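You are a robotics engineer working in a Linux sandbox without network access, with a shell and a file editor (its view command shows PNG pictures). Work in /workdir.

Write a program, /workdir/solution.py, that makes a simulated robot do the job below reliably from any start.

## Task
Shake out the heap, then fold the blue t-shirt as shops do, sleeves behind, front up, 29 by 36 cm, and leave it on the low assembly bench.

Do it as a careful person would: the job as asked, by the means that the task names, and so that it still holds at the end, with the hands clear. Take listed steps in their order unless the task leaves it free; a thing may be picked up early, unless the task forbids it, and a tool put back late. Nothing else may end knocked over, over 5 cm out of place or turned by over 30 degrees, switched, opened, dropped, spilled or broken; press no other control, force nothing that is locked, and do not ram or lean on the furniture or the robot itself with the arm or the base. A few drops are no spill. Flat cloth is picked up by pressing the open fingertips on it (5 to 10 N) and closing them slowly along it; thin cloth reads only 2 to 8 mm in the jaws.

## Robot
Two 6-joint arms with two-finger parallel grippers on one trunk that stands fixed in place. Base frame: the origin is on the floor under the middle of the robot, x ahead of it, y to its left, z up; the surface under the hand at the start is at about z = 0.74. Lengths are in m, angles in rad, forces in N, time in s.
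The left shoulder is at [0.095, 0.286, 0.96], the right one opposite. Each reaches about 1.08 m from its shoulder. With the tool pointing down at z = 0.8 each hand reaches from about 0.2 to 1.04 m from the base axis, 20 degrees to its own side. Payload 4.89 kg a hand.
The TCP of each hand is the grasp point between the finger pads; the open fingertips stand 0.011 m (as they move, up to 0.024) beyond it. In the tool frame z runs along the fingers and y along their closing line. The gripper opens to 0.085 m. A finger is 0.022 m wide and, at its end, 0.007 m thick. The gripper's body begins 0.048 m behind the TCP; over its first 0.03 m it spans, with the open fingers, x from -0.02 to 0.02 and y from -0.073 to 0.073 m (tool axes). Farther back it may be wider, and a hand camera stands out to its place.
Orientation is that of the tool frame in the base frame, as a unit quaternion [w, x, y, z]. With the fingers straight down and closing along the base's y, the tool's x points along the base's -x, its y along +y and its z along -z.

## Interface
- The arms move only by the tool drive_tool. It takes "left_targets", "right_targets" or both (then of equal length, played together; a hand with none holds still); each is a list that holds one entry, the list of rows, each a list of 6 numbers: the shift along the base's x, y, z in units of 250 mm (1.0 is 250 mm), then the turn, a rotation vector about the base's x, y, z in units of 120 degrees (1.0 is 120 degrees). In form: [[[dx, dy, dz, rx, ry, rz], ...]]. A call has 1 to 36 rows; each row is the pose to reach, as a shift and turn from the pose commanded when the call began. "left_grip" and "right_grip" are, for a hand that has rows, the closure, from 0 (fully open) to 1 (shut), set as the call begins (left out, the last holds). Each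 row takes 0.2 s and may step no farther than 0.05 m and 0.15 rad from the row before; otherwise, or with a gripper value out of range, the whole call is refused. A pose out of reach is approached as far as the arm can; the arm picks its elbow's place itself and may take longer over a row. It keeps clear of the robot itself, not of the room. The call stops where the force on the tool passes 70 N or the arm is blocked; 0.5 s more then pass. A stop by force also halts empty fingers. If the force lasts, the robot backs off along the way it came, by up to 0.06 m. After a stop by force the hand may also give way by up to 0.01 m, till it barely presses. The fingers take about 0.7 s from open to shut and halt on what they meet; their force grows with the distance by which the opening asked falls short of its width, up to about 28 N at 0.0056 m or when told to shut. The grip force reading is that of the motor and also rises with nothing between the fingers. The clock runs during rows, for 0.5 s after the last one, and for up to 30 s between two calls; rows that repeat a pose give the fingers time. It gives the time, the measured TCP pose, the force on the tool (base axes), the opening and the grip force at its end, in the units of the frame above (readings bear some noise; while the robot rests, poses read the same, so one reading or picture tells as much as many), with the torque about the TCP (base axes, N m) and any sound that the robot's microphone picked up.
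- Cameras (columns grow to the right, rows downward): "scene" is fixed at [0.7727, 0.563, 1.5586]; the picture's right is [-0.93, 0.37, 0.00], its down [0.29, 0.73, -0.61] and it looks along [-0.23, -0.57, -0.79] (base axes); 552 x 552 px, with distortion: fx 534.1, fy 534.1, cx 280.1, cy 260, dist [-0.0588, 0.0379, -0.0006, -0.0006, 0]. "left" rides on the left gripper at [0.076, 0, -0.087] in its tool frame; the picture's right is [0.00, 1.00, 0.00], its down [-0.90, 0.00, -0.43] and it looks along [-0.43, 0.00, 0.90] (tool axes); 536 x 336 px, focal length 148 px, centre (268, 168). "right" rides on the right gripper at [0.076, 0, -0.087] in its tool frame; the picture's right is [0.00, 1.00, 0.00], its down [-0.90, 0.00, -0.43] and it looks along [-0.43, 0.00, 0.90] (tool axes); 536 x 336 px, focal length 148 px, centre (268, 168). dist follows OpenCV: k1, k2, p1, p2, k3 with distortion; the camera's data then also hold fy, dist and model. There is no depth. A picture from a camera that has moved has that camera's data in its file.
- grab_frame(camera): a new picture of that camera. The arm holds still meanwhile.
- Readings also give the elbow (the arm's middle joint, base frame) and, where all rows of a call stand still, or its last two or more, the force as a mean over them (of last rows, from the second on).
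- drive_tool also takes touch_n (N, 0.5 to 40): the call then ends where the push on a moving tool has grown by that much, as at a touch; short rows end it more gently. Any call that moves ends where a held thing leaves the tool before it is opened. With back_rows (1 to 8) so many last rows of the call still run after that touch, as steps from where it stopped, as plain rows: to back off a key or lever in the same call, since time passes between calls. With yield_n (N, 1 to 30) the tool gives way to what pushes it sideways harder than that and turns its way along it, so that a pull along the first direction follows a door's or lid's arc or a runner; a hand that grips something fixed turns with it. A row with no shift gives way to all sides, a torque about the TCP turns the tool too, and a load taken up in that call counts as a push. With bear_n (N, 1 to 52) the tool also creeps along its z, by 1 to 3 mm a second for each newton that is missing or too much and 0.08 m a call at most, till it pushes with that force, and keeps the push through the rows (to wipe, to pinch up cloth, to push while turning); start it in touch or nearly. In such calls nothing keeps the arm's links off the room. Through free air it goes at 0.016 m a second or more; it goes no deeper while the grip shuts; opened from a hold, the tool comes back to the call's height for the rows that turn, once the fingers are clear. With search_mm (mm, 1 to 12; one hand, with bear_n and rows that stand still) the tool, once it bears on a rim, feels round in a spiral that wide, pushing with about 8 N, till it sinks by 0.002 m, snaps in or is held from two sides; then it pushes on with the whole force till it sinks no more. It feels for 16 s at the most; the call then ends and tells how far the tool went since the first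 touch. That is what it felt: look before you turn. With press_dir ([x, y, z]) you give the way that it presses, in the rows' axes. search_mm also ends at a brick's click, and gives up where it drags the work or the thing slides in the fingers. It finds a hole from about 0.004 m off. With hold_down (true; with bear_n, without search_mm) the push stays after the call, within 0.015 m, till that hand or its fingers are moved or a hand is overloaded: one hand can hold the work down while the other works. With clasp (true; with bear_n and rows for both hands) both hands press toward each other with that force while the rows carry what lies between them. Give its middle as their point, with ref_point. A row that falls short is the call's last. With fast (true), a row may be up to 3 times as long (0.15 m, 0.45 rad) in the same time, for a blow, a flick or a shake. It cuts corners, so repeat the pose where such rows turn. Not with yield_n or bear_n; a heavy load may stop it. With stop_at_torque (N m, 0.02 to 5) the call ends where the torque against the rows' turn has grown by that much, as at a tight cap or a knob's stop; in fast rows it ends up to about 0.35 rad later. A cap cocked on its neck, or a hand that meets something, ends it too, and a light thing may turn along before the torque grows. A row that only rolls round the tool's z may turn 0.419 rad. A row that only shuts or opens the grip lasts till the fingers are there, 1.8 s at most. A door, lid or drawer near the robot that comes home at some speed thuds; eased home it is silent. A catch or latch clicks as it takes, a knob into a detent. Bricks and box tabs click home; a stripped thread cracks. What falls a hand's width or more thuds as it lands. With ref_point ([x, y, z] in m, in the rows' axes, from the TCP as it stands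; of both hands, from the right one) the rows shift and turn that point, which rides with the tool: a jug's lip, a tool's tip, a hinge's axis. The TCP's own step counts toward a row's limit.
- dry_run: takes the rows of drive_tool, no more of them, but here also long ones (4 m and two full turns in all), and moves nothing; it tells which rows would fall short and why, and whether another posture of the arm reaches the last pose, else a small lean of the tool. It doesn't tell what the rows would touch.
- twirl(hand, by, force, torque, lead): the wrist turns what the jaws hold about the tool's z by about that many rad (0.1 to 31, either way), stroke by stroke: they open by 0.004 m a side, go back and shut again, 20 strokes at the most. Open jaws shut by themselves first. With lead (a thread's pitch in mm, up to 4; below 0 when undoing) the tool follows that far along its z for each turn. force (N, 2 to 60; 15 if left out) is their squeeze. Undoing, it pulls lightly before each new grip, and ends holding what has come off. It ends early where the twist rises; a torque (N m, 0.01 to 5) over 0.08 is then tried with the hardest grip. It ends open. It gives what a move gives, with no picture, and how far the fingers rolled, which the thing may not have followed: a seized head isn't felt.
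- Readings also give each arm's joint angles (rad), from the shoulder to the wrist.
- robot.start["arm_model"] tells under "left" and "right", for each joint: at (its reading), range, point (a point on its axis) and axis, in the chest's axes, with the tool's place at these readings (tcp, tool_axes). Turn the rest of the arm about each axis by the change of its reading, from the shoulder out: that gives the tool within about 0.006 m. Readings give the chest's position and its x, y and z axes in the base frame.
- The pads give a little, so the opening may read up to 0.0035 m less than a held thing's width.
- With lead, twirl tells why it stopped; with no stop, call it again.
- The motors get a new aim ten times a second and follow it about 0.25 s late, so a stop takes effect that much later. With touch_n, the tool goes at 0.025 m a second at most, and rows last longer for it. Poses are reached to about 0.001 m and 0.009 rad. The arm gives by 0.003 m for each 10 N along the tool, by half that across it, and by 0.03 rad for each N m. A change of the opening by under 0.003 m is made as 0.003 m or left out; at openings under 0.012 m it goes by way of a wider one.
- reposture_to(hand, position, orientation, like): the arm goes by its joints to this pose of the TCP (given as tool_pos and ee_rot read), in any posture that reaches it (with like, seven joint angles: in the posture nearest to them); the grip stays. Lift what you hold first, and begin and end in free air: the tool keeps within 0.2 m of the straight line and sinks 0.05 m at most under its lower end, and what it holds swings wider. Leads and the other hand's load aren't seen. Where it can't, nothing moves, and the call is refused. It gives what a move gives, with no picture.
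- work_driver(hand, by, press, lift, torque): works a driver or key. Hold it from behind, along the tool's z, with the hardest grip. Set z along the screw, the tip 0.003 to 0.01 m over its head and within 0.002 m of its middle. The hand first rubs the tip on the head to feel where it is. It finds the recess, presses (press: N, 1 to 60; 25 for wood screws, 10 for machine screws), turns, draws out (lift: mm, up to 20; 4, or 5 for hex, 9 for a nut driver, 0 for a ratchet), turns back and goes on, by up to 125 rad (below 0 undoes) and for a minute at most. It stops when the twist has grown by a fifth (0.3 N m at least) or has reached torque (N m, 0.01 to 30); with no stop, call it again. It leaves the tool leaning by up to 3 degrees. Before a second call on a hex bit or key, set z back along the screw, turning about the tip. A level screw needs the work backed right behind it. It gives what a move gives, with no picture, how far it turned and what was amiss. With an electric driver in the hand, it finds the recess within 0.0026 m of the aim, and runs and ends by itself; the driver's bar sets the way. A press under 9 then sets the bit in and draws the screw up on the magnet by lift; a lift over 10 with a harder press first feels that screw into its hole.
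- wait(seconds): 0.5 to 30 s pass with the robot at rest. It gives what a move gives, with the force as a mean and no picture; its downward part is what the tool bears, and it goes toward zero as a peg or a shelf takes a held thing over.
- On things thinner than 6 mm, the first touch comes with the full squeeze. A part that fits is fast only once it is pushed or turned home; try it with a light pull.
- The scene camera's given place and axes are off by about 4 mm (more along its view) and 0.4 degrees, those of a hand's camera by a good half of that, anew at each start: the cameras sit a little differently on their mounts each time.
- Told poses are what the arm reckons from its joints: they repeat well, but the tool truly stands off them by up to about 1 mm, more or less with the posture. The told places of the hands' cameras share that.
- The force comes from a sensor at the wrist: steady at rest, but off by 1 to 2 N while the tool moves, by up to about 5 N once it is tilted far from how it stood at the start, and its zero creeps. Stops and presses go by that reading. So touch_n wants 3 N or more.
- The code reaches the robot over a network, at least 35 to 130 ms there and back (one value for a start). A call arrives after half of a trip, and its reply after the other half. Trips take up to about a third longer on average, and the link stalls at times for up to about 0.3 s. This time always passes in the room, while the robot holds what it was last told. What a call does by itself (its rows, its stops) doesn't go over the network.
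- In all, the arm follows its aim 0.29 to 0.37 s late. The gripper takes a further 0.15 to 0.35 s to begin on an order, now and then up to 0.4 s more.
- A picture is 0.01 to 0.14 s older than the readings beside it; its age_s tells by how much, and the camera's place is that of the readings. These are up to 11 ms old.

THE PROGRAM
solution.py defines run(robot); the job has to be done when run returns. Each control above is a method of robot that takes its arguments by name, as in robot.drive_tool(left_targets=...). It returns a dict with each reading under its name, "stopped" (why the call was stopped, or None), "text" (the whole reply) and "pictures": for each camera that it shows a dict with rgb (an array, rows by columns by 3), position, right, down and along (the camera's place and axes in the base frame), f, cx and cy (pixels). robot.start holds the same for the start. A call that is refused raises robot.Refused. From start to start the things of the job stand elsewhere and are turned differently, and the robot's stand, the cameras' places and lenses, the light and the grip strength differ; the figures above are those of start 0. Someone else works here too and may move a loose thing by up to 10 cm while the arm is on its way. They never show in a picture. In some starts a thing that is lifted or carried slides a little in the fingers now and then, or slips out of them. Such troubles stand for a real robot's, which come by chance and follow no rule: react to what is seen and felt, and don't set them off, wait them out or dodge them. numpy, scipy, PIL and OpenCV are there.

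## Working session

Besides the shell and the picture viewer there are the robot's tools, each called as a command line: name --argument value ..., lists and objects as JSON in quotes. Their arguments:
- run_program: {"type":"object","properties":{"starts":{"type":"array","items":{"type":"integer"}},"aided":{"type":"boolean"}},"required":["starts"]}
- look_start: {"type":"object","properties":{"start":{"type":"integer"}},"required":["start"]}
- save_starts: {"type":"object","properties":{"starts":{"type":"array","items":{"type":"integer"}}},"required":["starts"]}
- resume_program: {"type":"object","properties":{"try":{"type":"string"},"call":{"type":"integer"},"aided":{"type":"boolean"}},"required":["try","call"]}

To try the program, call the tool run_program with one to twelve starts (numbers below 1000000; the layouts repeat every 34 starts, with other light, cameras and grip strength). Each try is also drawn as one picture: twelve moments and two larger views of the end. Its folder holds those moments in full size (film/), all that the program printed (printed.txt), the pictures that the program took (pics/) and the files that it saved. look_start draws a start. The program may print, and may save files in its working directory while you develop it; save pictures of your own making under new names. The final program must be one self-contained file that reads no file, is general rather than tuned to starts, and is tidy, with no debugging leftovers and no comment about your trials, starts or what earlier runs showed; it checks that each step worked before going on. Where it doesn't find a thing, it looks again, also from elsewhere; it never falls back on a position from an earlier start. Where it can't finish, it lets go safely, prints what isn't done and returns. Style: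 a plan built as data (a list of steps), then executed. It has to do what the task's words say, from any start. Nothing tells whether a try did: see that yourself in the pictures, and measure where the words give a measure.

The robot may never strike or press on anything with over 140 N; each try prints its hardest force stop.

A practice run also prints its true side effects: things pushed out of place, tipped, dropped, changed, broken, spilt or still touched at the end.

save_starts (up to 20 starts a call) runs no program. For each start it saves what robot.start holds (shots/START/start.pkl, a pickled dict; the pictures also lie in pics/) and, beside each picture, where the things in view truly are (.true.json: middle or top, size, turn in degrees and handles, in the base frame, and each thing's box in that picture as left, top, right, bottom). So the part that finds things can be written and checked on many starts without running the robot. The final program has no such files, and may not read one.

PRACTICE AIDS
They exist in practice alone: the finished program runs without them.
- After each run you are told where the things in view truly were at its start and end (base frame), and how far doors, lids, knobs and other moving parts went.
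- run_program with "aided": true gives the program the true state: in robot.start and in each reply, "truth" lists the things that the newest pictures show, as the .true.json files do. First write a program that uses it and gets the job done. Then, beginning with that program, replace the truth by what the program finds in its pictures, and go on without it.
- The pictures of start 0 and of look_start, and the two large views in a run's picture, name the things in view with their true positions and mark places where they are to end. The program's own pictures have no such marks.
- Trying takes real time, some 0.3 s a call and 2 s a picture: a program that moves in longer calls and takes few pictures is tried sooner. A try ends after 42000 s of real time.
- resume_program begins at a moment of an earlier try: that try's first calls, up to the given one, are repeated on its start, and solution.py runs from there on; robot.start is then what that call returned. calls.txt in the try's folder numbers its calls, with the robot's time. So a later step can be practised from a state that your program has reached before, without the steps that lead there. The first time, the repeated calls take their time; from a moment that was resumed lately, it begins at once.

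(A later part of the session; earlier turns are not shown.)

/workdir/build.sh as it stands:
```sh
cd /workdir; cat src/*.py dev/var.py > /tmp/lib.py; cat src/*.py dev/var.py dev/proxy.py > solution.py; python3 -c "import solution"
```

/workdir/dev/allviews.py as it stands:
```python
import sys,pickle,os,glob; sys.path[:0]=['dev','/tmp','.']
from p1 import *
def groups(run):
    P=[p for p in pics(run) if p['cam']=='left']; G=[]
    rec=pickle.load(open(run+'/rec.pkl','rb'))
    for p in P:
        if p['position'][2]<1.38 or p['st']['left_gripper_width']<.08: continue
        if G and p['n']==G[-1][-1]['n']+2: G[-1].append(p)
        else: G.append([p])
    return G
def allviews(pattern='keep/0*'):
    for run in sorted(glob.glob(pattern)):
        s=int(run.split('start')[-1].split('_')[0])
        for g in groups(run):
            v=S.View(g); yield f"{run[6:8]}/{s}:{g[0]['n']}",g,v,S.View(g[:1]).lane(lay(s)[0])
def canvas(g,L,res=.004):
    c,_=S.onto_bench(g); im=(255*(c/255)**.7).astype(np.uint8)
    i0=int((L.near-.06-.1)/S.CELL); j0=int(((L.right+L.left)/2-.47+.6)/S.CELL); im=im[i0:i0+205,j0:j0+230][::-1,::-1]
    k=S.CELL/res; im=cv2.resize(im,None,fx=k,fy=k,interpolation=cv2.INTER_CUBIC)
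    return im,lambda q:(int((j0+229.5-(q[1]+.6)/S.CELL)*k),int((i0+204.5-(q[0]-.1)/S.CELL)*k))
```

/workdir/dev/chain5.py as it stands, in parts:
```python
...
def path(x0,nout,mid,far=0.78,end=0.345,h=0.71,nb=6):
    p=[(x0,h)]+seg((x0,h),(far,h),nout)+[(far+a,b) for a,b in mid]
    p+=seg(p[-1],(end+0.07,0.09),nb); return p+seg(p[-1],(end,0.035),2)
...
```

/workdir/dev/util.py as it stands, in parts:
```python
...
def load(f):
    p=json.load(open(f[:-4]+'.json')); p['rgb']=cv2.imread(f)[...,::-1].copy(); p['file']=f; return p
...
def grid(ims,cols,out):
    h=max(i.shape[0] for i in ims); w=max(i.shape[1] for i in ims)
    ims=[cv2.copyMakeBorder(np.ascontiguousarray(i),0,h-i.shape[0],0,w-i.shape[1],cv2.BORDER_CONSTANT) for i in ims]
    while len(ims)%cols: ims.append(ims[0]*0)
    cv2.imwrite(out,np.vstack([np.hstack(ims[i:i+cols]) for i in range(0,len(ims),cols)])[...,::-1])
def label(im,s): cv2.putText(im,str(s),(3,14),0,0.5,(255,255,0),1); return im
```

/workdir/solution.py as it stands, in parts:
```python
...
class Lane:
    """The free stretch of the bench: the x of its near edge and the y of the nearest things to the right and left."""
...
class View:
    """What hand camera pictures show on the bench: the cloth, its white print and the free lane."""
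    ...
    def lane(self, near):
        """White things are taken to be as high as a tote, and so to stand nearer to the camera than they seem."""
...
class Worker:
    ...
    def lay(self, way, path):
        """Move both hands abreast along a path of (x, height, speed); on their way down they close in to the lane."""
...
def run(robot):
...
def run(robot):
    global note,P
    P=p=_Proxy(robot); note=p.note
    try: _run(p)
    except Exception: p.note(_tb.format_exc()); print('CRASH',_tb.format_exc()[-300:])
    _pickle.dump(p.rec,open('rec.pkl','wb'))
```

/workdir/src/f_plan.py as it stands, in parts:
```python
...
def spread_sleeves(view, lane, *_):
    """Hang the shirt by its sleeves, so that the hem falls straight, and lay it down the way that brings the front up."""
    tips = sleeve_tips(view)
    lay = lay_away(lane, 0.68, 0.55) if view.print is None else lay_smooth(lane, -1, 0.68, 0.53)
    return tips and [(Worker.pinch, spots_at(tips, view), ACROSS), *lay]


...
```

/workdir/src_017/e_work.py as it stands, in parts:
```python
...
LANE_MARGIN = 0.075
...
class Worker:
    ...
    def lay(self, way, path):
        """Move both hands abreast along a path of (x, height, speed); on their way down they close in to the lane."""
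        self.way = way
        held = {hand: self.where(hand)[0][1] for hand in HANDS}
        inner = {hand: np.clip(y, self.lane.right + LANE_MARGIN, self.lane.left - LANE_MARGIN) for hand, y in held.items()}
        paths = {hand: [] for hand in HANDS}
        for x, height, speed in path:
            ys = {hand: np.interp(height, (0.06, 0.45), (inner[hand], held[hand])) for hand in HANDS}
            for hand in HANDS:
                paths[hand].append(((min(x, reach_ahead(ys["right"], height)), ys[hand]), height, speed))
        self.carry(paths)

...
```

```bash
cd /workdir; sh build.sh; (time timeout 560 python3 dev/mock1.py $(seq 0 33)) 2>&1 | tail -80; awk 'length>120{print FILENAME": "FNR": "length}' src/*.py; nproc
```

```text
0 [ 0.24 -0.11  0.73] _out eves eves eves eves _end _end ders ders half body body body half body body ight left ight left
1 [ 0.29 -0.03  0.73] _out eves eves eves eves _end _end ders ders half body body body half body body ight left ight left
2 [0.24 0.01 0.83] _out eves eves eves eves _end _end ders ders half body body body half body body ight left ight left
3 [ 0.24 -0.04  0.83] _out eves eves eves eves _end _end ders ders half body body body half body body ight left ight left
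4 [ 0.29 -0.06  0.78] _out eves eves eves eves _end _end ders ders half body body body half body body ight left ight left
5 [0.24 0.   0.83] _out eves eves eves eves _end _end ders ders half body body body half body body ight left ight left
6 [ 0.24 -0.    0.83] _out eves eves eves eves _end _end ders ders half body body body half body body ight left ight left
7 [0.24 0.   0.83] _out eves eves eves eves _end _end ders ders half body body body half body body ight left ight left
8 [0.24 0.02 0.83] _out eves eves eves eves _end _end ders ders half body body body half body body ight left ight left
9 [ 0.29 -0.08  0.73] _out eves eves eves eves _end _end ders ders half body body body half body body ight left ight left
10 [0.24 0.12 0.93] _out eves eves eves eves _end _end ders ders half body body body half body body ight left ight left
11 [0.29 0.   0.78] _out eves eves eves eves _end _end ders ders half body body body half body body ight left ight left
12 [0.24 0.05 0.83] _out eves eves eves eves _end _end ders ders half body body body half body body ight left ight left
13 [ 0.24 -0.05  0.78] _out eves eves eves eves _end _end ders ders half body body body half body body ight left ight left
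14 [0.24 0.03 0.83] _out eves eves eves eves _end _end ders ders half body body body half body body ight left ight left
15 [0.24 0.01 0.78] _out eves eves eves eves _end _end ders ders half body body body half body body ight left ight left
16 [0.24 0.04 0.83] _out eves eves eves eves _end _end ders ders half body body body half body body ight left ight left
17 [ 0.29 -0.05  0.73] _out eves eves eves eves _end _end ders ders half body body body half body body ight left ight left
18 [0.24 0.03 0.78] _out eves eves eves eves _end _end ders ders half body body body half body body ight left ight left
19 [0.24 0.05 0.83] _out eves eves eves eves _end _end ders ders half body body body half body body ight left ight left
20 [0.34 0.04 0.83] _out eves eves eves eves _end _end ders ders half body body body half body body ight left ight left
21 [ 0.29 -0.02  0.73] _out eves eves eves eves _end _end ders ders half body body body half body body ight left ight left
22 [ 0.29 -0.02  0.73] _out eves eves eves eves _end _end ders ders half body body body half body body ight left ight left
23 [ 0.24 -0.    0.78] _out eves eves eves eves _end _end ders ders half body body body half body body ight left ight left
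24 [0.24 0.07 0.83] _out eves eves eves eves _end _end ders ders half body body body half body body ight left ight left
25 [0.24 0.06 0.83] _out eves eves eves eves _end _end ders ders half body body body half body body ight left ight left
26 [0.29 0.07 0.83] _out eves eves eves eves _end _end ders ders half body body body half body body ight left ight left
27 [0.24 0.08 0.88] _out eves eves eves eves _end _end ders ders half body body body half body body ight left ight left
28 [0.24 0.07 0.83] _out eves eves eves eves _end _end ders ders half body body body half body body ight left ight left
29 [0.34 0.11 0.93] _out eves eves eves eves _end _end ders ders half body _out _out half body body ight left ight left
30 [0.24 0.15 0.88] _out eves eves eves eves _end _end ders ders half body body body half body body ight left ight left
31 [ 0.24 -0.07  0.83] _out eves eves eves eves _end _end ders ders half body body body half body body ight left ight left
32 [ 0.29 -0.14  0.73] _out eves eves eves eves _end _end ders ders half body body body half body body ight left ight left
     T:spread row1/4 c=0.335 cr=0.000 l[0.82 0.42 0.72]X r[ 0.82 -0.04  0.72]
33 [0.24 0.04 0.83] _out eves eves eves eves _end _end ders ders half body body body half body body ight left ight left
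cpu 10.500099897384644

real	6m12.752s
user	6m4.180s
sys	0m6.221s
src/e_work.py: 124: 123
src/f_plan.py: 83: 122
2
```

```bash
cd /workdir; python3 - <<'E'
import re
p='src/e_work.py'; s=open(p).read()
old='''        inner = {hand: np.clip(y, self.lane.right + LANE_MARGIN, self.lane.left - LANE_MARGIN) for hand, y in held.items()}
'''
new='''        bounds = self.lane.right + LANE_MARGIN, self.lane.left - LANE_MARGIN
        inner = {hand: np.clip(y, *bounds) for hand, y in held.items()}
'''
assert old in s; open(p,'w').write(s.replace(old,new))
p='src/f_plan.py'; s=open(p).read()
old='''"""Hang the shirt by its sleeves, so that the hem falls straight, and lay it down the way that brings the front up."""'''
new='''"""Hang the shirt by its sleeves, so that the hem falls straight, and lay it down so that the front comes up."""'''
assert old in s; open(p,'w').write(s.replace(old,new))
E
cat src/*.py > solution.py; python3 -c "import solution"; python3 -m pyflakes solution.py 2>&1 | head; awk 'length>120{print FILENAME": "FNR": "length}' solution.py
python3 - <<'E'
import re
s=open('/workdir/solution.py').read()
names=set(re.findall(r'\b[A-Za-z_][A-Za-z_0-9]*\b',s))
for n in sorted(names):
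    if len(re.findall(r'\b'+n+r'\b',s))==1 and (n.isupper() or re.search(r'def '+n+r'\b',s)): print(n)
E
rm -rf src_018; cp -r src src_018; ls runs | tail -20; ls runs/017_start70 runs/017_start70/pics | head -40; cat keep.sh; df -h /workdir | tail -1
```

```text
python3.13: No module named pyflakes
ZY
run
016_start43
016_start44
016_start48
016_start51
016_start54
016_start55
016_start60
016_start63
017_start100
017_start70
017_start73
017_start75
017_start76
017_start79
017_start88
017_start92
017_start94
017_start95
017_start98
017_start99
runs/017_start70:
calls.txt
film
film.png
log.txt
pics
printed.txt
rec.pkl
solution.py

runs/017_start70/pics:
000_left.json
000_left.png
000_right.json
000_right.png
000_scene.json
000_scene.png
002_left.json
002_left.png
013_right.json
013_right.png
023_scene.json
023_scene.png
029_left.json
029_left.png
031_left.json
031_left.png
041_left.json
041_left.png
044_left.json
044_left.png
055_scene.json
055_scene.png
061_left.json
061_left.png
071_scene.json
071_scene.png
077_left.json
077_left.png
088_left.json
cd /workdir; for d in runs/$1_*; do mkdir -p keep/$(basename $d); cp -r $d/pics $d/rec.pkl $d/log.txt keep/$(basename $d)/; done
/dev/vda        252G  2.6G   79G   4% /
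```

run_program --starts '[103,106,111,112,116,121,124,126,130,131,132,135]'

```text
start 103: the program ran to its end; ended at 161 s after 73 calls; force stops 0; side effects: none; picture: runs/018_start103/film.png
truly, at the start (base frame, m): low assembly bench top [0.685, 0.28, 0.74], turned -90.0 degrees; blue work t-shirt middle [0.542, 0.197, 0.785], its own corners (two of the hem, then the upper outer ends) [[0.413, 0.197, 0.746], [0.551, 0.221, 0.742], [0.44, 0.075, 0.741], [0.464, 0.261, 0.741]], the middle of its top edge [0.672, 0.169, 0.745], 13% lying open; white laundry tote middle [0.633, -0.179, 0.777], turned -158.0 degrees
truly, at the end (base frame, m): low assembly bench top [0.685, 0.28, 0.74], turned -90.0 degrees; blue work t-shirt middle [0.559, 0.205, 0.754], its own corners (two of the hem, then the upper outer ends) [[0.429, 0.148, 0.742], [0.427, 0.233, 0.742], [0.536, 0.25, 0.741], [0.517, 0.192, 0.741]], the middle of its top edge [0.387, 0.214, 0.742], 27% lying open; white laundry tote middle [0.633, -0.179, 0.777], turned -158.0 degrees
2 s: shake out the heap
53 s: spread the sleeves
81 s: spread the shoulders
106 s: fold the hem half behind
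130 s: fold the right side behind
146 s: fold the left side behind
Done: the shirt lies folded, front up, 29 by 36 cm.

start 106: the program ran to its end; ended at 168 s after 73 calls; force stops 0; side effects: none; picture: runs/018_start106/film.png
truly, at the start (base frame, m): low assembly bench top [0.685, 0.33, 0.74], turned -90.0 degrees; blue work t-shirt middle [0.546, 0.238, 0.785], its own corners (two of the hem, then the upper outer ends) [[0.446, 0.283, 0.742], [0.481, 0.263, 0.742], [0.449, 0.135, 0.755], [0.46, 0.193, 0.742]], the middle of its top edge [0.613, 0.219, 0.807], 13% lying open; white laundry tote middle [0.635, -0.188, 0.777], turned 171.0 degrees; red plug middle [0.574, 0.788, 0.747], turned -90.0 degrees; red plug middle [0.574, 0.812, 0.747], turned -90.0 degrees
truly, at the end (base frame, m): low assembly bench top [0.685, 0.33, 0.74], turned -90.0 degrees; blue work t-shirt middle [0.552, 0.175, 0.753], its own corners (two of the hem, then the upper outer ends) [[0.407, 0.148, 0.741], [0.451, 0.233, 0.758], [0.52, 0.221, 0.741], [0.529, 0.182, 0.741]], the middle of its top edge [0.379, 0.179, 0.742], 26% lying open; white laundry tote middle [0.635, -0.188, 0.777], turned 171.0 degrees
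truly, parts that move: light switch rocker turns from -7 (shut) to 7 (open) degrees: 7 at the start, 7 to 7 on the way, 7 at the end
2 s: shake out the heap
49 s: spread the sleeves
75 s: spread the shoulders
104 s: fold the hem half behind
131 s: fold the right side behind
149 s: fold the left side behind
Done: the shirt lies folded, front up, 28 by 36 cm.

start 111: the program ran to its end; ended at 174 s after 75 calls; force stops 0; side effects: none; picture: runs/018_start111/film.png
truly, at the start (base frame, m): low assembly bench top [0.685, 0.28, 0.74], turned -90.0 degrees; blue work t-shirt middle [0.542, 0.197, 0.785], its own corners (two of the hem, then the upper outer ends) [[0.413, 0.197, 0.746], [0.551, 0.221, 0.742], [0.44, 0.075, 0.741], [0.464, 0.261, 0.741]], the middle of its top edge [0.672, 0.169, 0.745], 13% lying open; white laundry tote middle [0.606, -0.235, 0.777], turned -159.0 degrees
truly, at the end (base frame, m): low assembly bench top [0.685, 0.28, 0.74], turned -90.0 degrees; blue work t-shirt middle [0.553, 0.147, 0.754], its own corners (two of the hem, then the upper outer ends) [[0.434, 0.085, 0.742], [0.436, 0.172, 0.742], [0.543, 0.212, 0.748], [0.513, 0.146, 0.741]], the middle of its top edge [0.366, 0.152, 0.742], 28% lying open; white laundry tote middle [0.606, -0.235, 0.777], turned -159.0 degrees
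2 s: shake out the heap
49 s: spread the sleeves
80 s: spread the shoulders
109 s: fold the hem half behind
135 s: fold the right side behind
154 s: fold the left side behind
Done: the shirt lies folded, front up, 29 by 38 cm.

start 112: the program ran to its end; ended at 175 s after 73 calls; force stops 0; side effects: none; picture: runs/018_start112/film.png
truly, at the start (base frame, m): low assembly bench top [0.635, 0.48, 0.74], turned -90.0 degrees; blue work t-shirt middle [0.496, 0.388, 0.785], its own corners (two of the hem, then the upper outer ends) [[0.396, 0.433, 0.742], [0.431, 0.413, 0.742], [0.399, 0.285, 0.755], [0.41, 0.343, 0.742]], the middle of its top edge [0.563, 0.369, 0.807], 13% lying open; white laundry tote middle [0.674, -0.027, 0.777], turned 161.0 degrees
truly, at the end (base frame, m): low assembly bench top [0.635, 0.48, 0.74], turned -90.0 degrees; blue work t-shirt middle [0.506, 0.363, 0.755], its own corners (two of the hem, then the upper outer ends) [[0.372, 0.316, 0.742], [0.417, 0.429, 0.742], [0.472, 0.392, 0.741], [0.482, 0.313, 0.741]], the middle of its top edge [0.326, 0.366, 0.745], 26% lying open
2 s: shake out the heap
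48 s: spread the sleeves
78 s: spread the shoulders
108 s: fold the hem half behind
136 s: fold the right side behind
155 s: fold the left side behind
Done: the shirt lies folded, front up, 28 by 36 cm.

start 116: the program ran to its end; ended at 167 s after 73 calls; force stops 0; side effects: none; picture: runs/018_start116/film.png
truly, at the start (base frame, m): low assembly bench top [0.635, 0.38, 0.74], turned -90.0 degrees; blue work t-shirt middle [0.494, 0.272, 0.785], its own corners (two of the hem, then the upper outer ends) [[0.594, 0.227, 0.742], [0.559, 0.247, 0.742], [0.591, 0.375, 0.755], [0.58, 0.317, 0.742]], the middle of its top edge [0.427, 0.291, 0.807], 12% lying open; white laundry tote middle [0.621, -0.113, 0.777], turned 164.0 degrees; red plug middle [0.524, 0.838, 0.747], turned -90.0 degrees; red plug middle [0.524, 0.862, 0.747], turned -90.0 degrees
truly, at the end (base frame, m): low assembly bench top [0.635, 0.38, 0.74], turned -90.0 degrees; blue work t-shirt middle [0.5, 0.278, 0.754], its own corners (two of the hem, then the upper outer ends) [[0.366, 0.233, 0.742], [0.376, 0.297, 0.75], [0.506, 0.305, 0.741], [0.474, 0.258, 0.741]], the middle of its top edge [0.323, 0.285, 0.751], 26% lying open
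2 s: shake out the heap
48 s: spread the sleeves
76 s: spread the shoulders
105 s: fold the hem half behind
130 s: fold the right side behind
148 s: fold the left side behind
Done: the shirt lies folded, front up, 27 by 36 cm.

start 121: the program ran to its end; ended at 166 s after 73 calls; force stops 0; side effects: none; picture: runs/018_start121/film.png
truly, at the start (base frame, m): low assembly bench top [0.635, 0.38, 0.74], turned -90.0 degrees; blue work t-shirt middle [0.494, 0.272, 0.785], its own corners (two of the hem, then the upper outer ends) [[0.594, 0.227, 0.742], [0.559, 0.247, 0.742], [0.591, 0.375, 0.755], [0.58, 0.317, 0.742]], the middle of its top edge [0.427, 0.291, 0.807], 12% lying open; white laundry tote middle [0.672, -0.071, 0.777], turned 175.0 degrees
truly, at the end (base frame, m): low assembly bench top [0.635, 0.38, 0.74], turned -90.0 degrees; blue work t-shirt middle [0.503, 0.285, 0.753], its own corners (two of the hem, then the upper outer ends) [[0.365, 0.239, 0.741], [0.369, 0.312, 0.742], [0.463, 0.322, 0.741], [0.473, 0.233, 0.741]], the middle of its top edge [0.327, 0.292, 0.742], 28% lying open
2 s: shake out the heap
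51 s: spread the sleeves
81 s: spread the shoulders
107 s: fold the hem half behind
132 s: fold the right side behind
147 s: fold the left side behind
Done: the shirt lies folded, front up, 28 by 36 cm.

start 124: the program ran to its end; ended at 173 s after 73 calls; force stops 0; side effects: none; picture: runs/018_start124/film.png
truly, at the start (base frame, m): low assembly bench top [0.685, 0.28, 0.74], turned -90.0 degrees; blue work t-shirt middle [0.546, 0.188, 0.785], its own corners (two of the hem, then the upper outer ends) [[0.446, 0.233, 0.742], [0.481, 0.213, 0.742], [0.449, 0.085, 0.755], [0.46, 0.143, 0.742]], the middle of its top edge [0.613, 0.169, 0.807], 13% lying open; white laundry tote middle [0.625, -0.181, 0.777], turned -155.0 degrees; red plug middle [0.574, 0.738, 0.747], turned -90.0 degrees
truly, at the end (base frame, m): low assembly bench top [0.685, 0.28, 0.74], turned -90.0 degrees; blue work t-shirt middle [0.57, 0.214, 0.754], its own corners (two of the hem, then the upper outer ends) [[0.454, 0.169, 0.743], [0.481, 0.24, 0.75], [0.553, 0.246, 0.741], [0.514, 0.216, 0.741]], the middle of its top edge [0.393, 0.221, 0.75], 28% lying open; white laundry tote middle [0.625, -0.181, 0.777], turned -155.0 degrees
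2 s: shake out the heap
50 s: spread the sleeves
80 s: spread the shoulders
109 s: fold the hem half behind
137 s: fold the right side behind
155 s: fold the left side behind
Done: the shirt lies folded, front up, 29 by 38 cm.

start 126: the program ran to its end; ended at 175 s after 73 calls; force stops 0; side effects: none; picture: runs/018_start126/film.png
truly, at the start (base frame, m): low assembly bench top [0.635, 0.38, 0.74], turned -90.0 degrees; blue work t-shirt middle [0.496, 0.288, 0.785], its own corners (two of the hem, then the upper outer ends) [[0.396, 0.333, 0.742], [0.431, 0.313, 0.742], [0.399, 0.185, 0.755], [0.41, 0.243, 0.742]], the middle of its top edge [0.563, 0.269, 0.807], 13% lying open; white laundry tote middle [0.764, -0.057, 0.777], turned -172.0 degrees; red plug middle [0.524, 0.838, 0.747], turned -90.0 degrees; red plug middle [0.524, 0.862, 0.747], turned -90.0 degrees; red lead middle [0.681, 0.85, 0.743]; yellow plug middle [0.524, 0.885, 0.747], turned -90.0 degrees
truly, at the end (base frame, m): low assembly bench top [0.635, 0.38, 0.74], turned -90.0 degrees; blue work t-shirt middle [0.51, 0.32, 0.753], its own corners (two of the hem, then the upper outer ends) [[0.387, 0.289, 0.741], [0.371, 0.355, 0.742], [0.488, 0.297, 0.752], [0.496, 0.317, 0.741]], the middle of its top edge [0.329, 0.332, 0.75], 27% lying open
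2 s: shake out the heap
50 s: spread the sleeves
80 s: spread the shoulders
109 s: fold the hem half behind
137 s: fold the right side behind
156 s: fold the left side behind
Done: the shirt lies folded, front up, 28 by 37 cm.

start 130: the program ran to its end; ended at 168 s after 73 calls; force stops 0; side effects: none; picture: runs/018_start130/film.png
truly, at the start (base frame, m): low assembly bench top [0.635, 0.38, 0.74], turned -90.0 degrees; blue work t-shirt middle [0.494, 0.272, 0.785], its own corners (two of the hem, then the upper outer ends) [[0.594, 0.227, 0.742], [0.559, 0.247, 0.742], [0.591, 0.375, 0.755], [0.58, 0.317, 0.742]], the middle of its top edge [0.427, 0.291, 0.807], 12% lying open; white laundry tote middle [0.553, -0.095, 0.777], turned -153.0 degrees
truly, at the end (base frame, m): low assembly bench top [0.635, 0.38, 0.74], turned -90.0 degrees; blue work t-shirt middle [0.498, 0.3, 0.753], its own corners (two of the hem, then the upper outer ends) [[0.369, 0.233, 0.741], [0.393, 0.337, 0.742], [0.464, 0.361, 0.741], [0.483, 0.293, 0.741]], the middle of its top edge [0.319, 0.304, 0.75], 29% lying open; white laundry tote middle [0.553, -0.095, 0.777], turned -153.0 degrees
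2 s: shake out the heap
46 s: spread the sleeves
72 s: spread the shoulders
102 s: fold the hem half behind
130 s: fold the right side behind
148 s: fold the left side behind
Done: the shirt lies folded, front up, 30 by 36 cm.

start 131: the program ran to its end; ended at 166 s after 73 calls; force stops 0; side effects: none; picture: runs/018_start131/film.png
truly, at the start (base frame, m): low assembly bench top [0.735, 0.48, 0.74], turned -90.0 degrees; blue work t-shirt middle [0.594, 0.372, 0.785], its own corners (two of the hem, then the upper outer ends) [[0.694, 0.327, 0.742], [0.659, 0.347, 0.742], [0.691, 0.475, 0.755], [0.68, 0.417, 0.742]], the middle of its top edge [0.527, 0.391, 0.807], 12% lying open; white laundry tote middle [0.709, -0.023, 0.777], turned -166.0 degrees; red plug middle [0.624, 0.938, 0.747], turned -90.0 degrees; red plug middle [0.624, 0.962, 0.747], turned -90.0 degrees
truly, at the end (base frame, m): low assembly bench top [0.735, 0.48, 0.74], turned -90.0 degrees; blue work t-shirt middle [0.605, 0.358, 0.754], its own corners (two of the hem, then the upper outer ends) [[0.503, 0.311, 0.742], [0.511, 0.404, 0.755], [0.597, 0.38, 0.741], [0.597, 0.342, 0.746]], the middle of its top edge [0.421, 0.357, 0.751], 29% lying open
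2 s: shake out the heap
45 s: spread the sleeves
73 s: spread the shoulders
103 s: fold the hem half behind
129 s: fold the right side behind
146 s: fold the left side behind
Done: the shirt lies folded, front up, 31 by 37 cm.

start 132: the program ran to its end; ended at 218 s after 89 calls; force stops 0; side effects: none; picture: runs/018_start132/film.png
truly, at the start (base frame, m): low assembly bench top [0.635, 0.43, 0.74], turned -90.0 degrees; blue work t-shirt middle [0.494, 0.322, 0.785], its own corners (two of the hem, then the upper outer ends) [[0.594, 0.277, 0.742], [0.559, 0.297, 0.742], [0.591, 0.425, 0.755], [0.58, 0.367, 0.742]], the middle of its top edge [0.427, 0.341, 0.807], 12% lying open; white laundry tote middle [0.736, -0.008, 0.777], turned 153.0 degrees; red plug middle [0.524, 0.888, 0.747], turned -90.0 degrees
truly, at the end (base frame, m): low assembly bench top [0.635, 0.43, 0.74], turned -90.0 degrees; blue work t-shirt middle [0.507, 0.477, 0.753], its own corners (two of the hem, then the upper outer ends) [[0.422, 0.401, 0.746], [0.394, 0.556, 0.746], [0.375, 0.501, 0.741], [0.511, 0.46, 0.741]], the middle of its top edge [0.328, 0.464, 0.747], 30% lying open
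2 s: shake out the heap
51 s: spread the sleeves
80 s: spread the shoulders
110 s: fold the hem half behind
137 s: fold the right side behind
156 s: fold the left side behind
176 s: fold the left side behind
197 s: fold the left side behind
Done: the shirt lies folded, front up, 32 by 36 cm.

start 135: the program ran to its end; ended at 581 s after 256 calls; force stops 0; side effects: none; picture: runs/018_start135/film.png
truly, at the start (base frame, m): low assembly bench top [0.635, 0.38, 0.74], turned -90.0 degrees; blue work t-shirt middle [0.494, 0.272, 0.785], its own corners (two of the hem, then the upper outer ends) [[0.594, 0.227, 0.742], [0.559, 0.247, 0.742], [0.591, 0.375, 0.755], [0.58, 0.317, 0.742]], the middle of its top edge [0.427, 0.291, 0.807], 12% lying open; white laundry tote middle [0.608, -0.085, 0.777], turned 174.0 degrees
truly, at the end (base frame, m): low assembly bench top [0.635, 0.38, 0.74], turned -90.0 degrees; blue work t-shirt middle [0.619, 0.391, 0.747], its own corners (two of the hem, then the upper outer ends) [[0.844, 0.179, 0.754], [0.834, 0.615, 0.751], [0.508, 0.607, 0.741], [0.481, 0.171, 0.741]], the middle of its top edge [0.329, 0.403, 0.742], 73% lying open
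2 s: shake out the heap
45 s: shake it out by its other end
90 s: shake out the heap
137 s: spread the shoulders
164 s: spread the body, front up
191 s: shake out the heap
235 s: shake it out by its other end
284 s: shake out the heap
331 s: shake it out by its other end
378 s: shake out the heap
424 s: shake it out by its other end
474 s: shake out the heap
525 s: spread the sleeves
552 s: spread the shoulders
Not done: the shirt is not folded, as the time is up.
```

```bash
cd /workdir; ls runs/018_start135 runs/018_start135/pics runs/018_start135/film; cat runs/018_start103/pics/002_left.json; cat dev/s2.py; cat dev/m1.py; cat dev/z1.py; ls dev
```

```text
runs/018_start135:
calls.txt
film
film.png
pics
printed.txt
solution.py

runs/018_start135/film:
00_0s.png
01_27s.png
02_55s.png
03_84s.png
04_113s.png
05_141s.png
06_179s.png
07_226s.png
08_287s.png
09_381s.png
10_479s.png
11_581s.png

runs/018_start135/pics:
000_left.json
000_left.png
000_right.json
000_right.png
000_scene.json
000_scene.png
002_left.json
002_left.png
013_right.json
013_right.png
028_left.json
028_left.png
039_right.json
039_right.png
056_left.json
056_left.png
067_right.json
067_right.png
082_left.json
082_left.png
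097_left.json
097_left.png
112_left.json
112_left.png
121_right.json
121_right.png
135_left.json
135_left.png
145_right.json
145_right.png
158_left.json
158_left.png
160_left.json
160_left.png
170_right.json
170_right.png
183_left.json
183_left.png
192_right.json
192_right.png
205_left.json
205_left.png
207_left.json
207_left.png
216_right.json
216_right.png
229_left.json
229_left.png
238_right.json
238_right.png
251_left.json
251_left.png
253_left.json
253_left.png
262_right.json
262_right.png
275_left.json
275_left.png
288_left.json
288_left.png
301_left.json
301_left.png
{"position": [0.5109, 0.3508, 1.4519], "right": [-0.0004, 1.0, 0.0013], "down": [0.9304, -0.0001, 0.3666], "along": [0.3666, 0.0013, -0.9304], "f": 148.5, "cx": 268.0, "cy": 168.0, "age_s": 0.099}"""survey views of runs: python3 dev/s2.py out cols res run[:n,n..]..."""
from allviews import *
ims=[]
for a in sys.argv[4:]:
    r,_,o=a.partition(':'); only=[int(x) for x in o.split(',')] if o else None
    run='keep/'+r; s=int(run.split('start')[-1]); L=S.Lane(*lay(s))
    for g in groups(run):
        if only and g[0]['n'] not in only or g[0]['n']==2 and not only: continue
        im,f=canvas(g,L,float(sys.argv[3])); im=np.ascontiguousarray(im); t=g[0]['truth']
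        if t:
            for q,c in zip(t['own_corners']+[t['neck']],[(255,0,0)]*2+[(0,255,255)]*2+[(255,255,0)]): cv2.circle(im,f(q),2,c,-1)
        ims.append(label(im,f"{s}:{g[0]['n']}"))
grid(ims,int(sys.argv[2]),sys.argv[1]); print(len(ims))
from allviews import *
import re
for run in sorted(glob.glob(sys.argv[1])):
    prev=None
    rec={n:(name,kw,res) for n,name,kw,res in pickle.load(open(run+'/rec.pkl','rb'))}
    for g in groups(run):
        v=S.View(g); sh=v.area>.07 and S.folded_sheet(v)
        if not sh: continue
        r,l=sh.sides(np.array([.04,.12,.2,.27])); t=g[0]['truth']
        s=f"{run[5:]}:{g[0]['n']} len {sh.length:.3f} printv {sh.local(v.print)[1]:.3f} R{r.round(3)} L{l.round(3)} ptp {np.ptp(sh.u):.3f} fill {v.area/np.ptp(sh.u)/np.ptp(sh.v):.2f}"
        if t: c=np.array(t['corners'])[:,:2]; s+=f" true {np.linalg.norm(c-np.roll(c,1,0),axis=1).round(3)} top {t['top_z']-.74:.3f}"
        n=g[-1]['n']
        if n+4 in rec and 'right_tool_pos' in rec[n+1][2]:
            P=lambda k:np.mean([sh.local(np.array(rec[k][2][h+'_tool_pos'][:2]))[0] for h in S.HANDS])
            s+=f" | pinch {P(n+1):.3f} drag {P(n+4)-P(n+1):.3f}"
        print(s)
import sys; sys.path[:0]=['dev','/tmp','.']
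from util import *
import p1
ims=[]
for a in sys.argv[4:]:
    r,n,cx,cy=a.split(':'); s=int(r.split('start')[-1].split('_')[0]); x0,ya,yb=p1.lay(s)
    p=[p for p in pics('keep/'+r) if p['n']==int(n)][0]
    hs=float(sys.argv[3])
    im,f=top(p,(x0+float(cx),ya+float(cy)),(hs,hs),hs/190)
    g=im.astype(float); im=np.clip((g-g.mean())*1.8+128,0,255).astype(np.uint8)
    if p['truth']:
        for q,c in zip(p['truth']['own_corners']+[p['truth']['neck']],[(255,0,0)]*2+[(0,255,255)]*2+[(255,255,0)]): cv2.circle(im,f(q),2,c,-1)
        print(a,np.round(p['truth']['own_corners'],3).tolist())
    ims.append(label(im,f'{s}:{n}'))
grid(ims,int(sys.argv[2]),sys.argv[1])
allviews.py
c1.py
c2.py
c3.py
c4.py
c5.py
c6.py
c7.py
c8.py
chain.py
chain2.py
chain3.py
chain4.py
chain5.py
chain6.py
e1.py
e2.py
e3.py
e4.py
e5.py
exp1.py
exp2.py
feas.py
feas2.py
fitbody.py
fitcol.py
fitcol2.py
h1.py
h2.py
h3.py
h4.py
hang.py
heaps.py
lib0.py
m1.py
mock0.py
mock1.py
mont.py
overview.py
p1.py
p2.py
p3.py
p4.py
p5.py
p6.py
proxy.py
s1.py
s2.py
self1.py
util.py
v10.py
v11.py
v5.py
v5b.py
v8.py
v9.py
var.py
w1.py
z1.py
```

View /workdir/runs/018_start135/film.png

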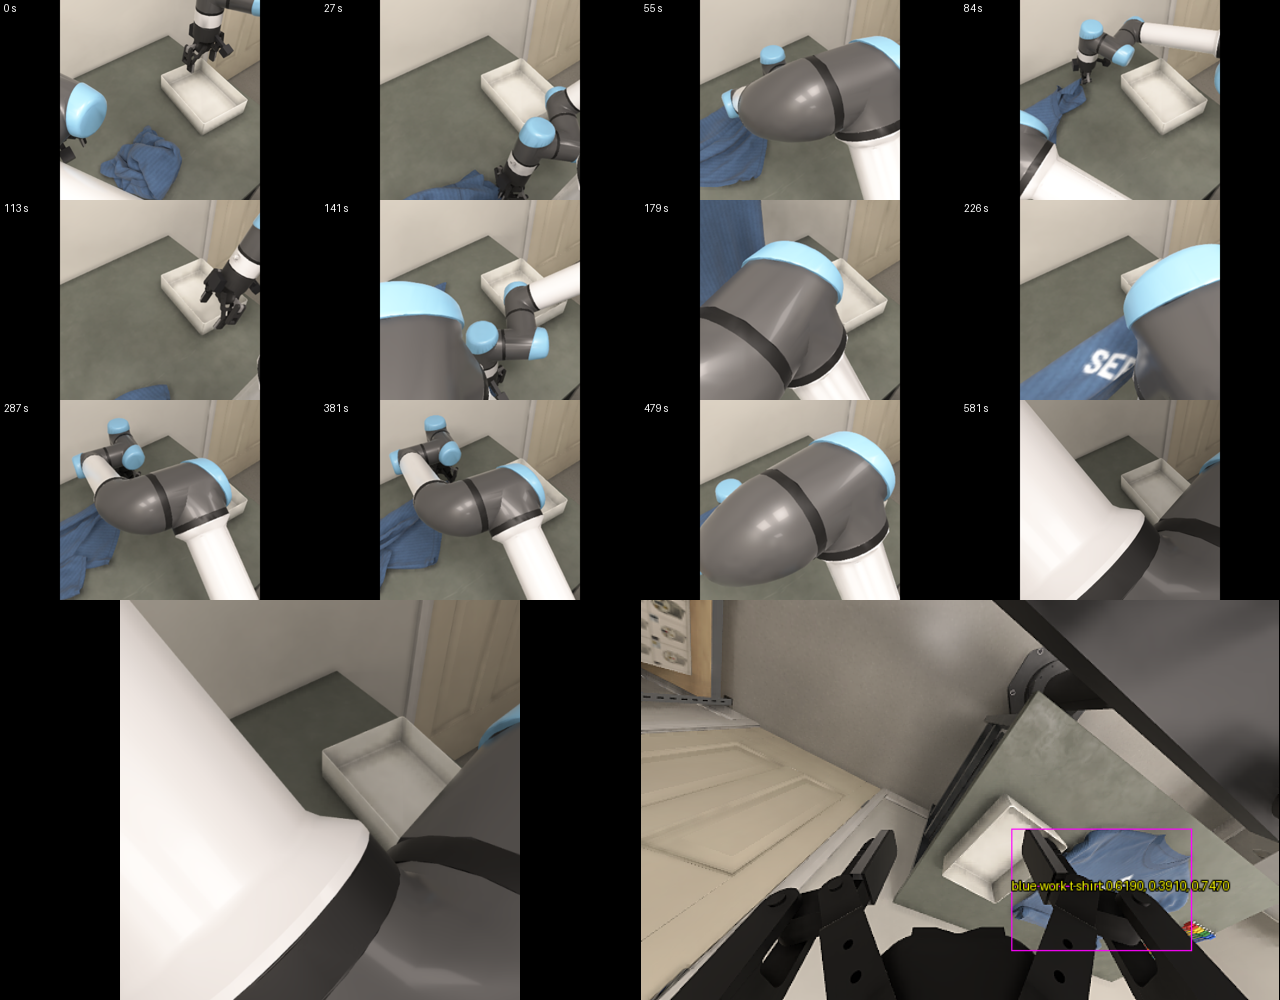

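```bash
cd /workdir; cat dev/allviews.py; cat dev/util.py; head -30 runs/018_start135/calls.txt
```

```text
import sys,pickle,os,glob; sys.path[:0]=['dev','/tmp','.']
from p1 import *
def groups(run):
    P=[p for p in pics(run) if p['cam']=='left']; G=[]
    rec=pickle.load(open(run+'/rec.pkl','rb'))
    for p in P:
        if p['position'][2]<1.38 or p['st']['left_gripper_width']<.08: continue
        if G and p['n']==G[-1][-1]['n']+2: G[-1].append(p)
        else: G.append([p])
    return G
def allviews(pattern='keep/0*'):
    for run in sorted(glob.glob(pattern)):
        s=int(run.split('start')[-1].split('_')[0])
        for g in groups(run):
            v=S.View(g); yield f"{run[6:8]}/{s}:{g[0]['n']}",g,v,S.View(g[:1]).lane(lay(s)[0])
def canvas(g,L,res=.004):
    c,_=S.onto_bench(g); im=(255*(c/255)**.7).astype(np.uint8)
    i0=int((L.near-.06-.1)/S.CELL); j0=int(((L.right+L.left)/2-.47+.6)/S.CELL); im=im[i0:i0+205,j0:j0+230][::-1,::-1]
    k=S.CELL/res; im=cv2.resize(im,None,fx=k,fy=k,interpolation=cv2.INTER_CUBIC)
    return im,lambda q:(int((j0+229.5-(q[1]+.6)/S.CELL)*k),int((i0+204.5-(q[0]-.1)/S.CELL)*k))
import json,glob,pickle,os,numpy as np,cv2
def load(f):
    p=json.load(open(f[:-4]+'.json')); p['rgb']=cv2.imread(f)[...,::-1].copy(); p['file']=f; return p
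def proj(p,X):
    d=np.asarray(X,float)-p['position']; z=np.maximum(d@np.array(p['along']),1e-3); x=d@np.array(p['right'])/z; y=d@np.array(p['down'])/z
    if 'dist' in p:
        k1,k2,p1,p2,k3=p['dist']; r=x*x+y*y; s=1+k1*r+k2*r*r+k3*r**3
        x,y=x*s+2*p1*x*y+p2*(r+2*x*x),y*s+p1*(r+2*y*y)+2*p2*x*y
    return np.stack([p['cx']-.5+p['f']*x,p['cy']-.5+p.get('fy',p['f'])*y],-1)
def top(p,c,half=(0.44,0.5),res=0.003,gamma=0.7,z=0.745):
    xs=c[0]+half[0]-np.arange(0,2*half[0]-1e-6,res); ys=c[1]+half[1]-np.arange(0,2*half[1]-1e-6,res)
    X=np.stack([*np.meshgrid(xs,ys,indexing='ij'),np.full((len(xs),len(ys)),z)],-1)
    m=proj(p,X).astype(np.float32); im=cv2.remap(p['rgb'],m[...,0],m[...,1],cv2.INTER_CUBIC)
    return (255*(im/255)**gamma).astype(np.uint8), lambda q:(int((ys[0]-q[1])/res),int((xs[0]-q[0])/res))
def pics(run):
    """grabbed pictures in order, with the truth and readings at that time"""
    fs=[f for f in sorted(glob.glob(run+'/pics/*.png'),key=lambda f:int(os.path.basename(f).split('_')[0])) if not os.path.basename(f).startswith('000')]
    rec=pickle.load(open(run+'/rec.pkl','rb')); out=[]; st=rec[0][3]; i=0
    for n,name,kw,res in rec:
        if 'left_tool_pos' in res: st=res
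        if name=='grab_frame':
            while not fs[i].endswith(kw['camera']+'.png'): i+=1
            p=load(fs[i]); i+=1; p['n']=n; p['cam']=kw['camera']; p['st']=st
            p['truth']=next((t for t in res.get('truth') or [] if 'shirt' in t['name']),None); out.append(p)
    return out
def bench(run):
    s=int(run.rstrip('/').split('start')[-1].split('_')[0])%34
    return json.load(open(f'/workdir/shots/{s}/pics/000_left.true.json'))['things'][0]['top']
def grid(ims,cols,out):
    h=max(i.shape[0] for i in ims); w=max(i.shape[1] for i in ims)
    ims=[cv2.copyMakeBorder(np.ascontiguousarray(i),0,h-i.shape[0],0,w-i.shape[1],cv2.BORDER_CONSTANT) for i in ims]
    while len(ims)%cols: ims.append(ims[0]*0)
    cv2.imwrite(out,np.vstack([np.hstack(ims[i:i+cols]) for i in range(0,len(ims),cols)])[...,::-1])
def label(im,s): cv2.putText(im,str(s),(3,14),0,0.5,(255,255,0),1); return im
1 2.3 s drive_tool
2 2.4 s grab_frame
3 5.6 s drive_tool
4 6.8 s drive_tool
5 9.5 s drive_tool
6 12.8 s drive_tool
7 16.1 s drive_tool
8 19.3 s drive_tool
9 20.9 s drive_tool
10 20.9 s grab_frame
11 22.7 s drive_tool
12 24.0 s drive_tool
13 27.0 s drive_tool
14 29.4 s drive_tool
15 33.5 s drive_tool
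16 34.4 s drive_tool
17 36.8 s drive_tool
18 40.3 s drive_tool
19 41.8 s drive_tool
20 43.1 s drive_tool
21 45.3 s drive_tool
22 45.3 s grab_frame
23 47.7 s drive_tool
24 49.0 s drive_tool
25 54.6 s drive_tool
26 57.8 s drive_tool
27 61.0 s drive_tool
28 64.1 s drive_tool
29 65.6 s drive_tool
30 65.6 s grab_frame
```

```bash
cd /workdir; cat > dev/t1.py <<'E'
"""survey views from pics/ alone: python3 dev/t1.py out cols res run[:n,n..|:last]..."""
from allviews import *
def tgroups(run):
    fs=sorted(glob.glob(run+'/pics/*_left.png'),key=lambda f:int(os.path.basename(f).split('_')[0]))[1:]
    G=[]
    for f in fs:
        p=load(f); p['n']=int(os.path.basename(f).split('_')[0]); p['truth']=None
        for k in('position','right','down','along'): p[k]=np.array(p[k])
        if p['position'][2]<1.38: continue
        if G and p['n']==G[-1][-1]['n']+2: G[-1].append(p)
        else: G.append([p])
    return G
if __name__=='__main__':
    ims=[]
    for a in sys.argv[4:]:
        r,_,o=a.partition(':'); run='runs/'+r; s=int(run.split('start')[-1]); L=S.Lane(*lay(s)); G=tgroups(run)
        if o=='last': G=G[-1:]
        elif o.startswith('i'): G=[G[int(x)] for x in o[1:].split(',')]
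        elif o: G=[g for g in G if g[0]['n'] in map(int,o.split(','))]
        for g in G:
            im,f=canvas(g,L,float(sys.argv[3])); ims.append(label(np.ascontiguousarray(im),f"{s}:{g[0]['n']}"))
    grid(ims,int(sys.argv[2]),sys.argv[1]); print(len(ims))
E
sh build.sh; cat src/*.py > solution.py; python3 dev/t1.py v/a.png 5 0.003 018_start135; cat > dev/t2.py <<'E'
from t1 import *
ims=[]
for a in sys.argv[4:]:
    r,_,o=a.partition(':'); run='runs/'+r; G=tgroups(run)
    for i in (map(int,o.split(',')) if o else [-1]):
        g=G[i]; v=S.View(g); c=v.cells.mean(0); hs=float(sys.argv[3])
        im,f=top(g[0],c,(hs,hs),hs/160,z=.755); x=im.astype(float); im=np.clip((x-x.mean())*1.6+128,0,255).astype(np.uint8)
        ims.append(label(im,f"{r[-3:]}:{g[0]['n']}"))
grid(ims,int(sys.argv[2]),sys.argv[1])
E
python3 dev/t2.py v/b.png 4 0.25 $(ls runs | grep 018_ | grep -v 135)
```

```text
15
```

View /workdir/v/a.png

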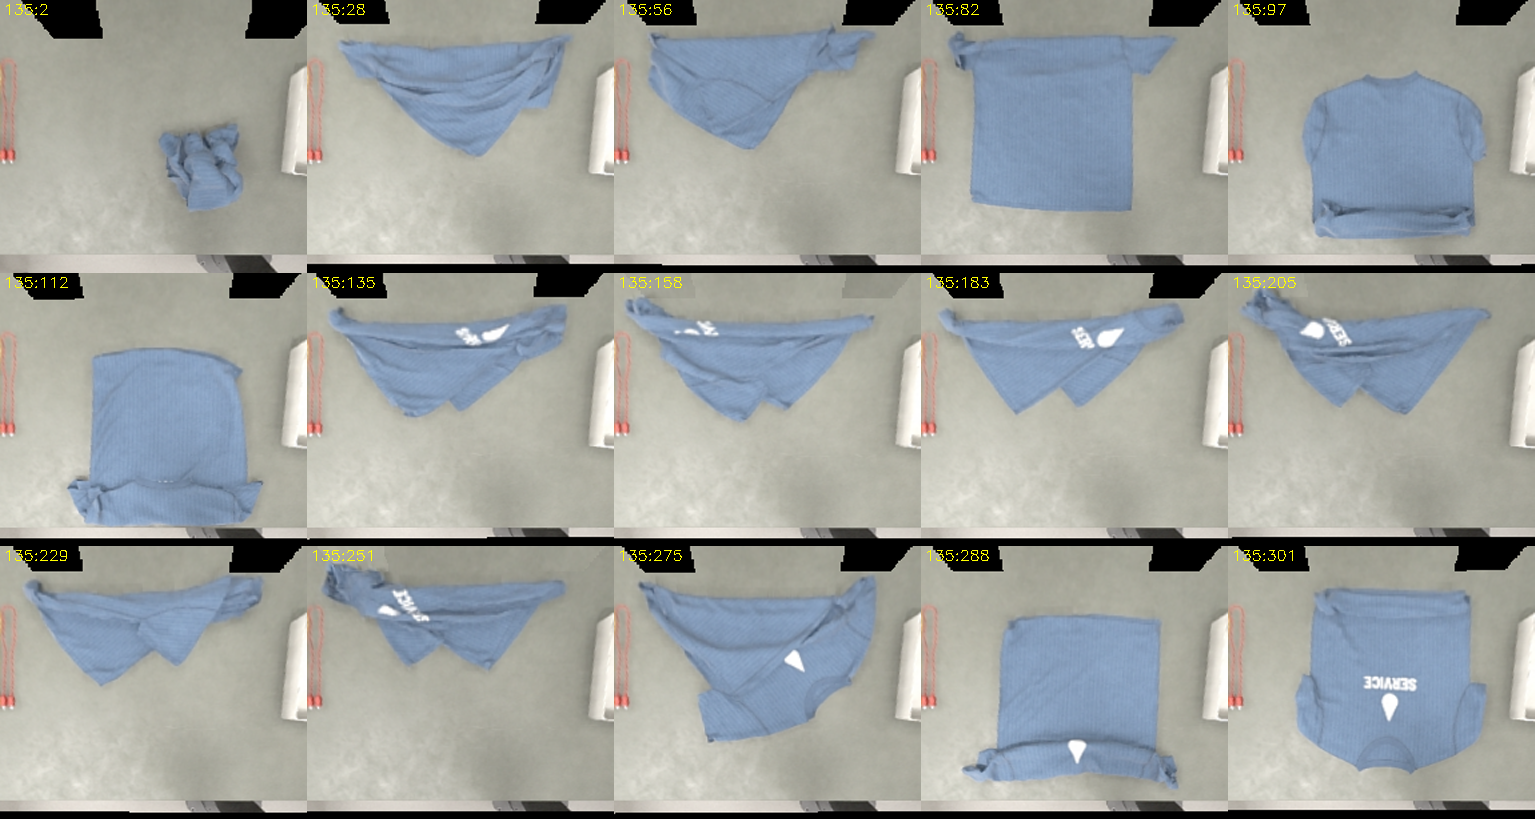

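View /workdir/v/b.png

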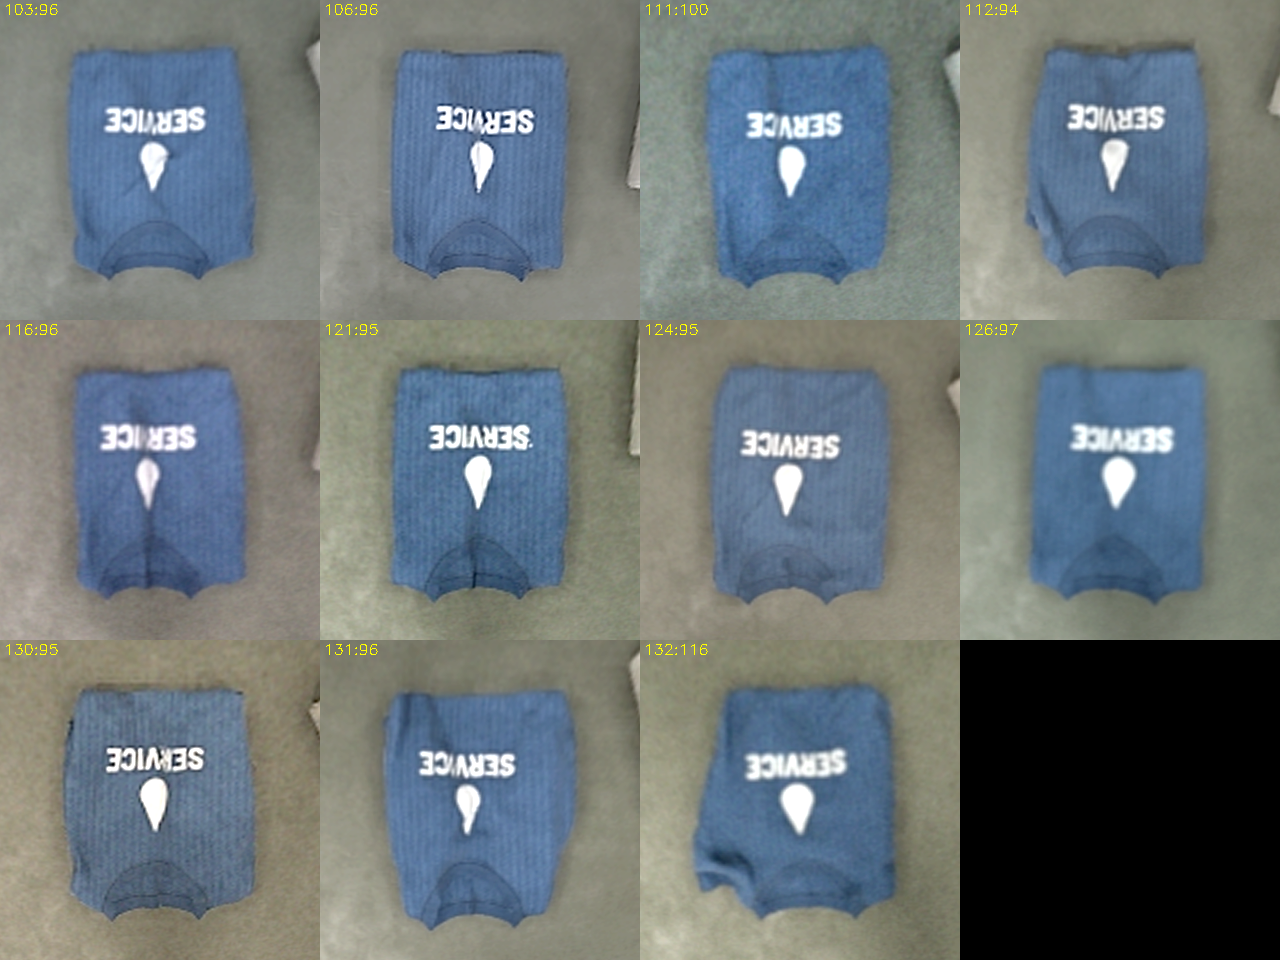

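```bash
cd /workdir; python3 dev/t1.py v/a.png 6 0.004 $(for r in $(ls runs | grep 018_ | grep -v 135); do echo $r:i1,2; done); python3 dev/t2.py v/b.png 4 0.27 018_start132:2,3,4,5,6,7,8 018_start112:5
```

```text
22
```

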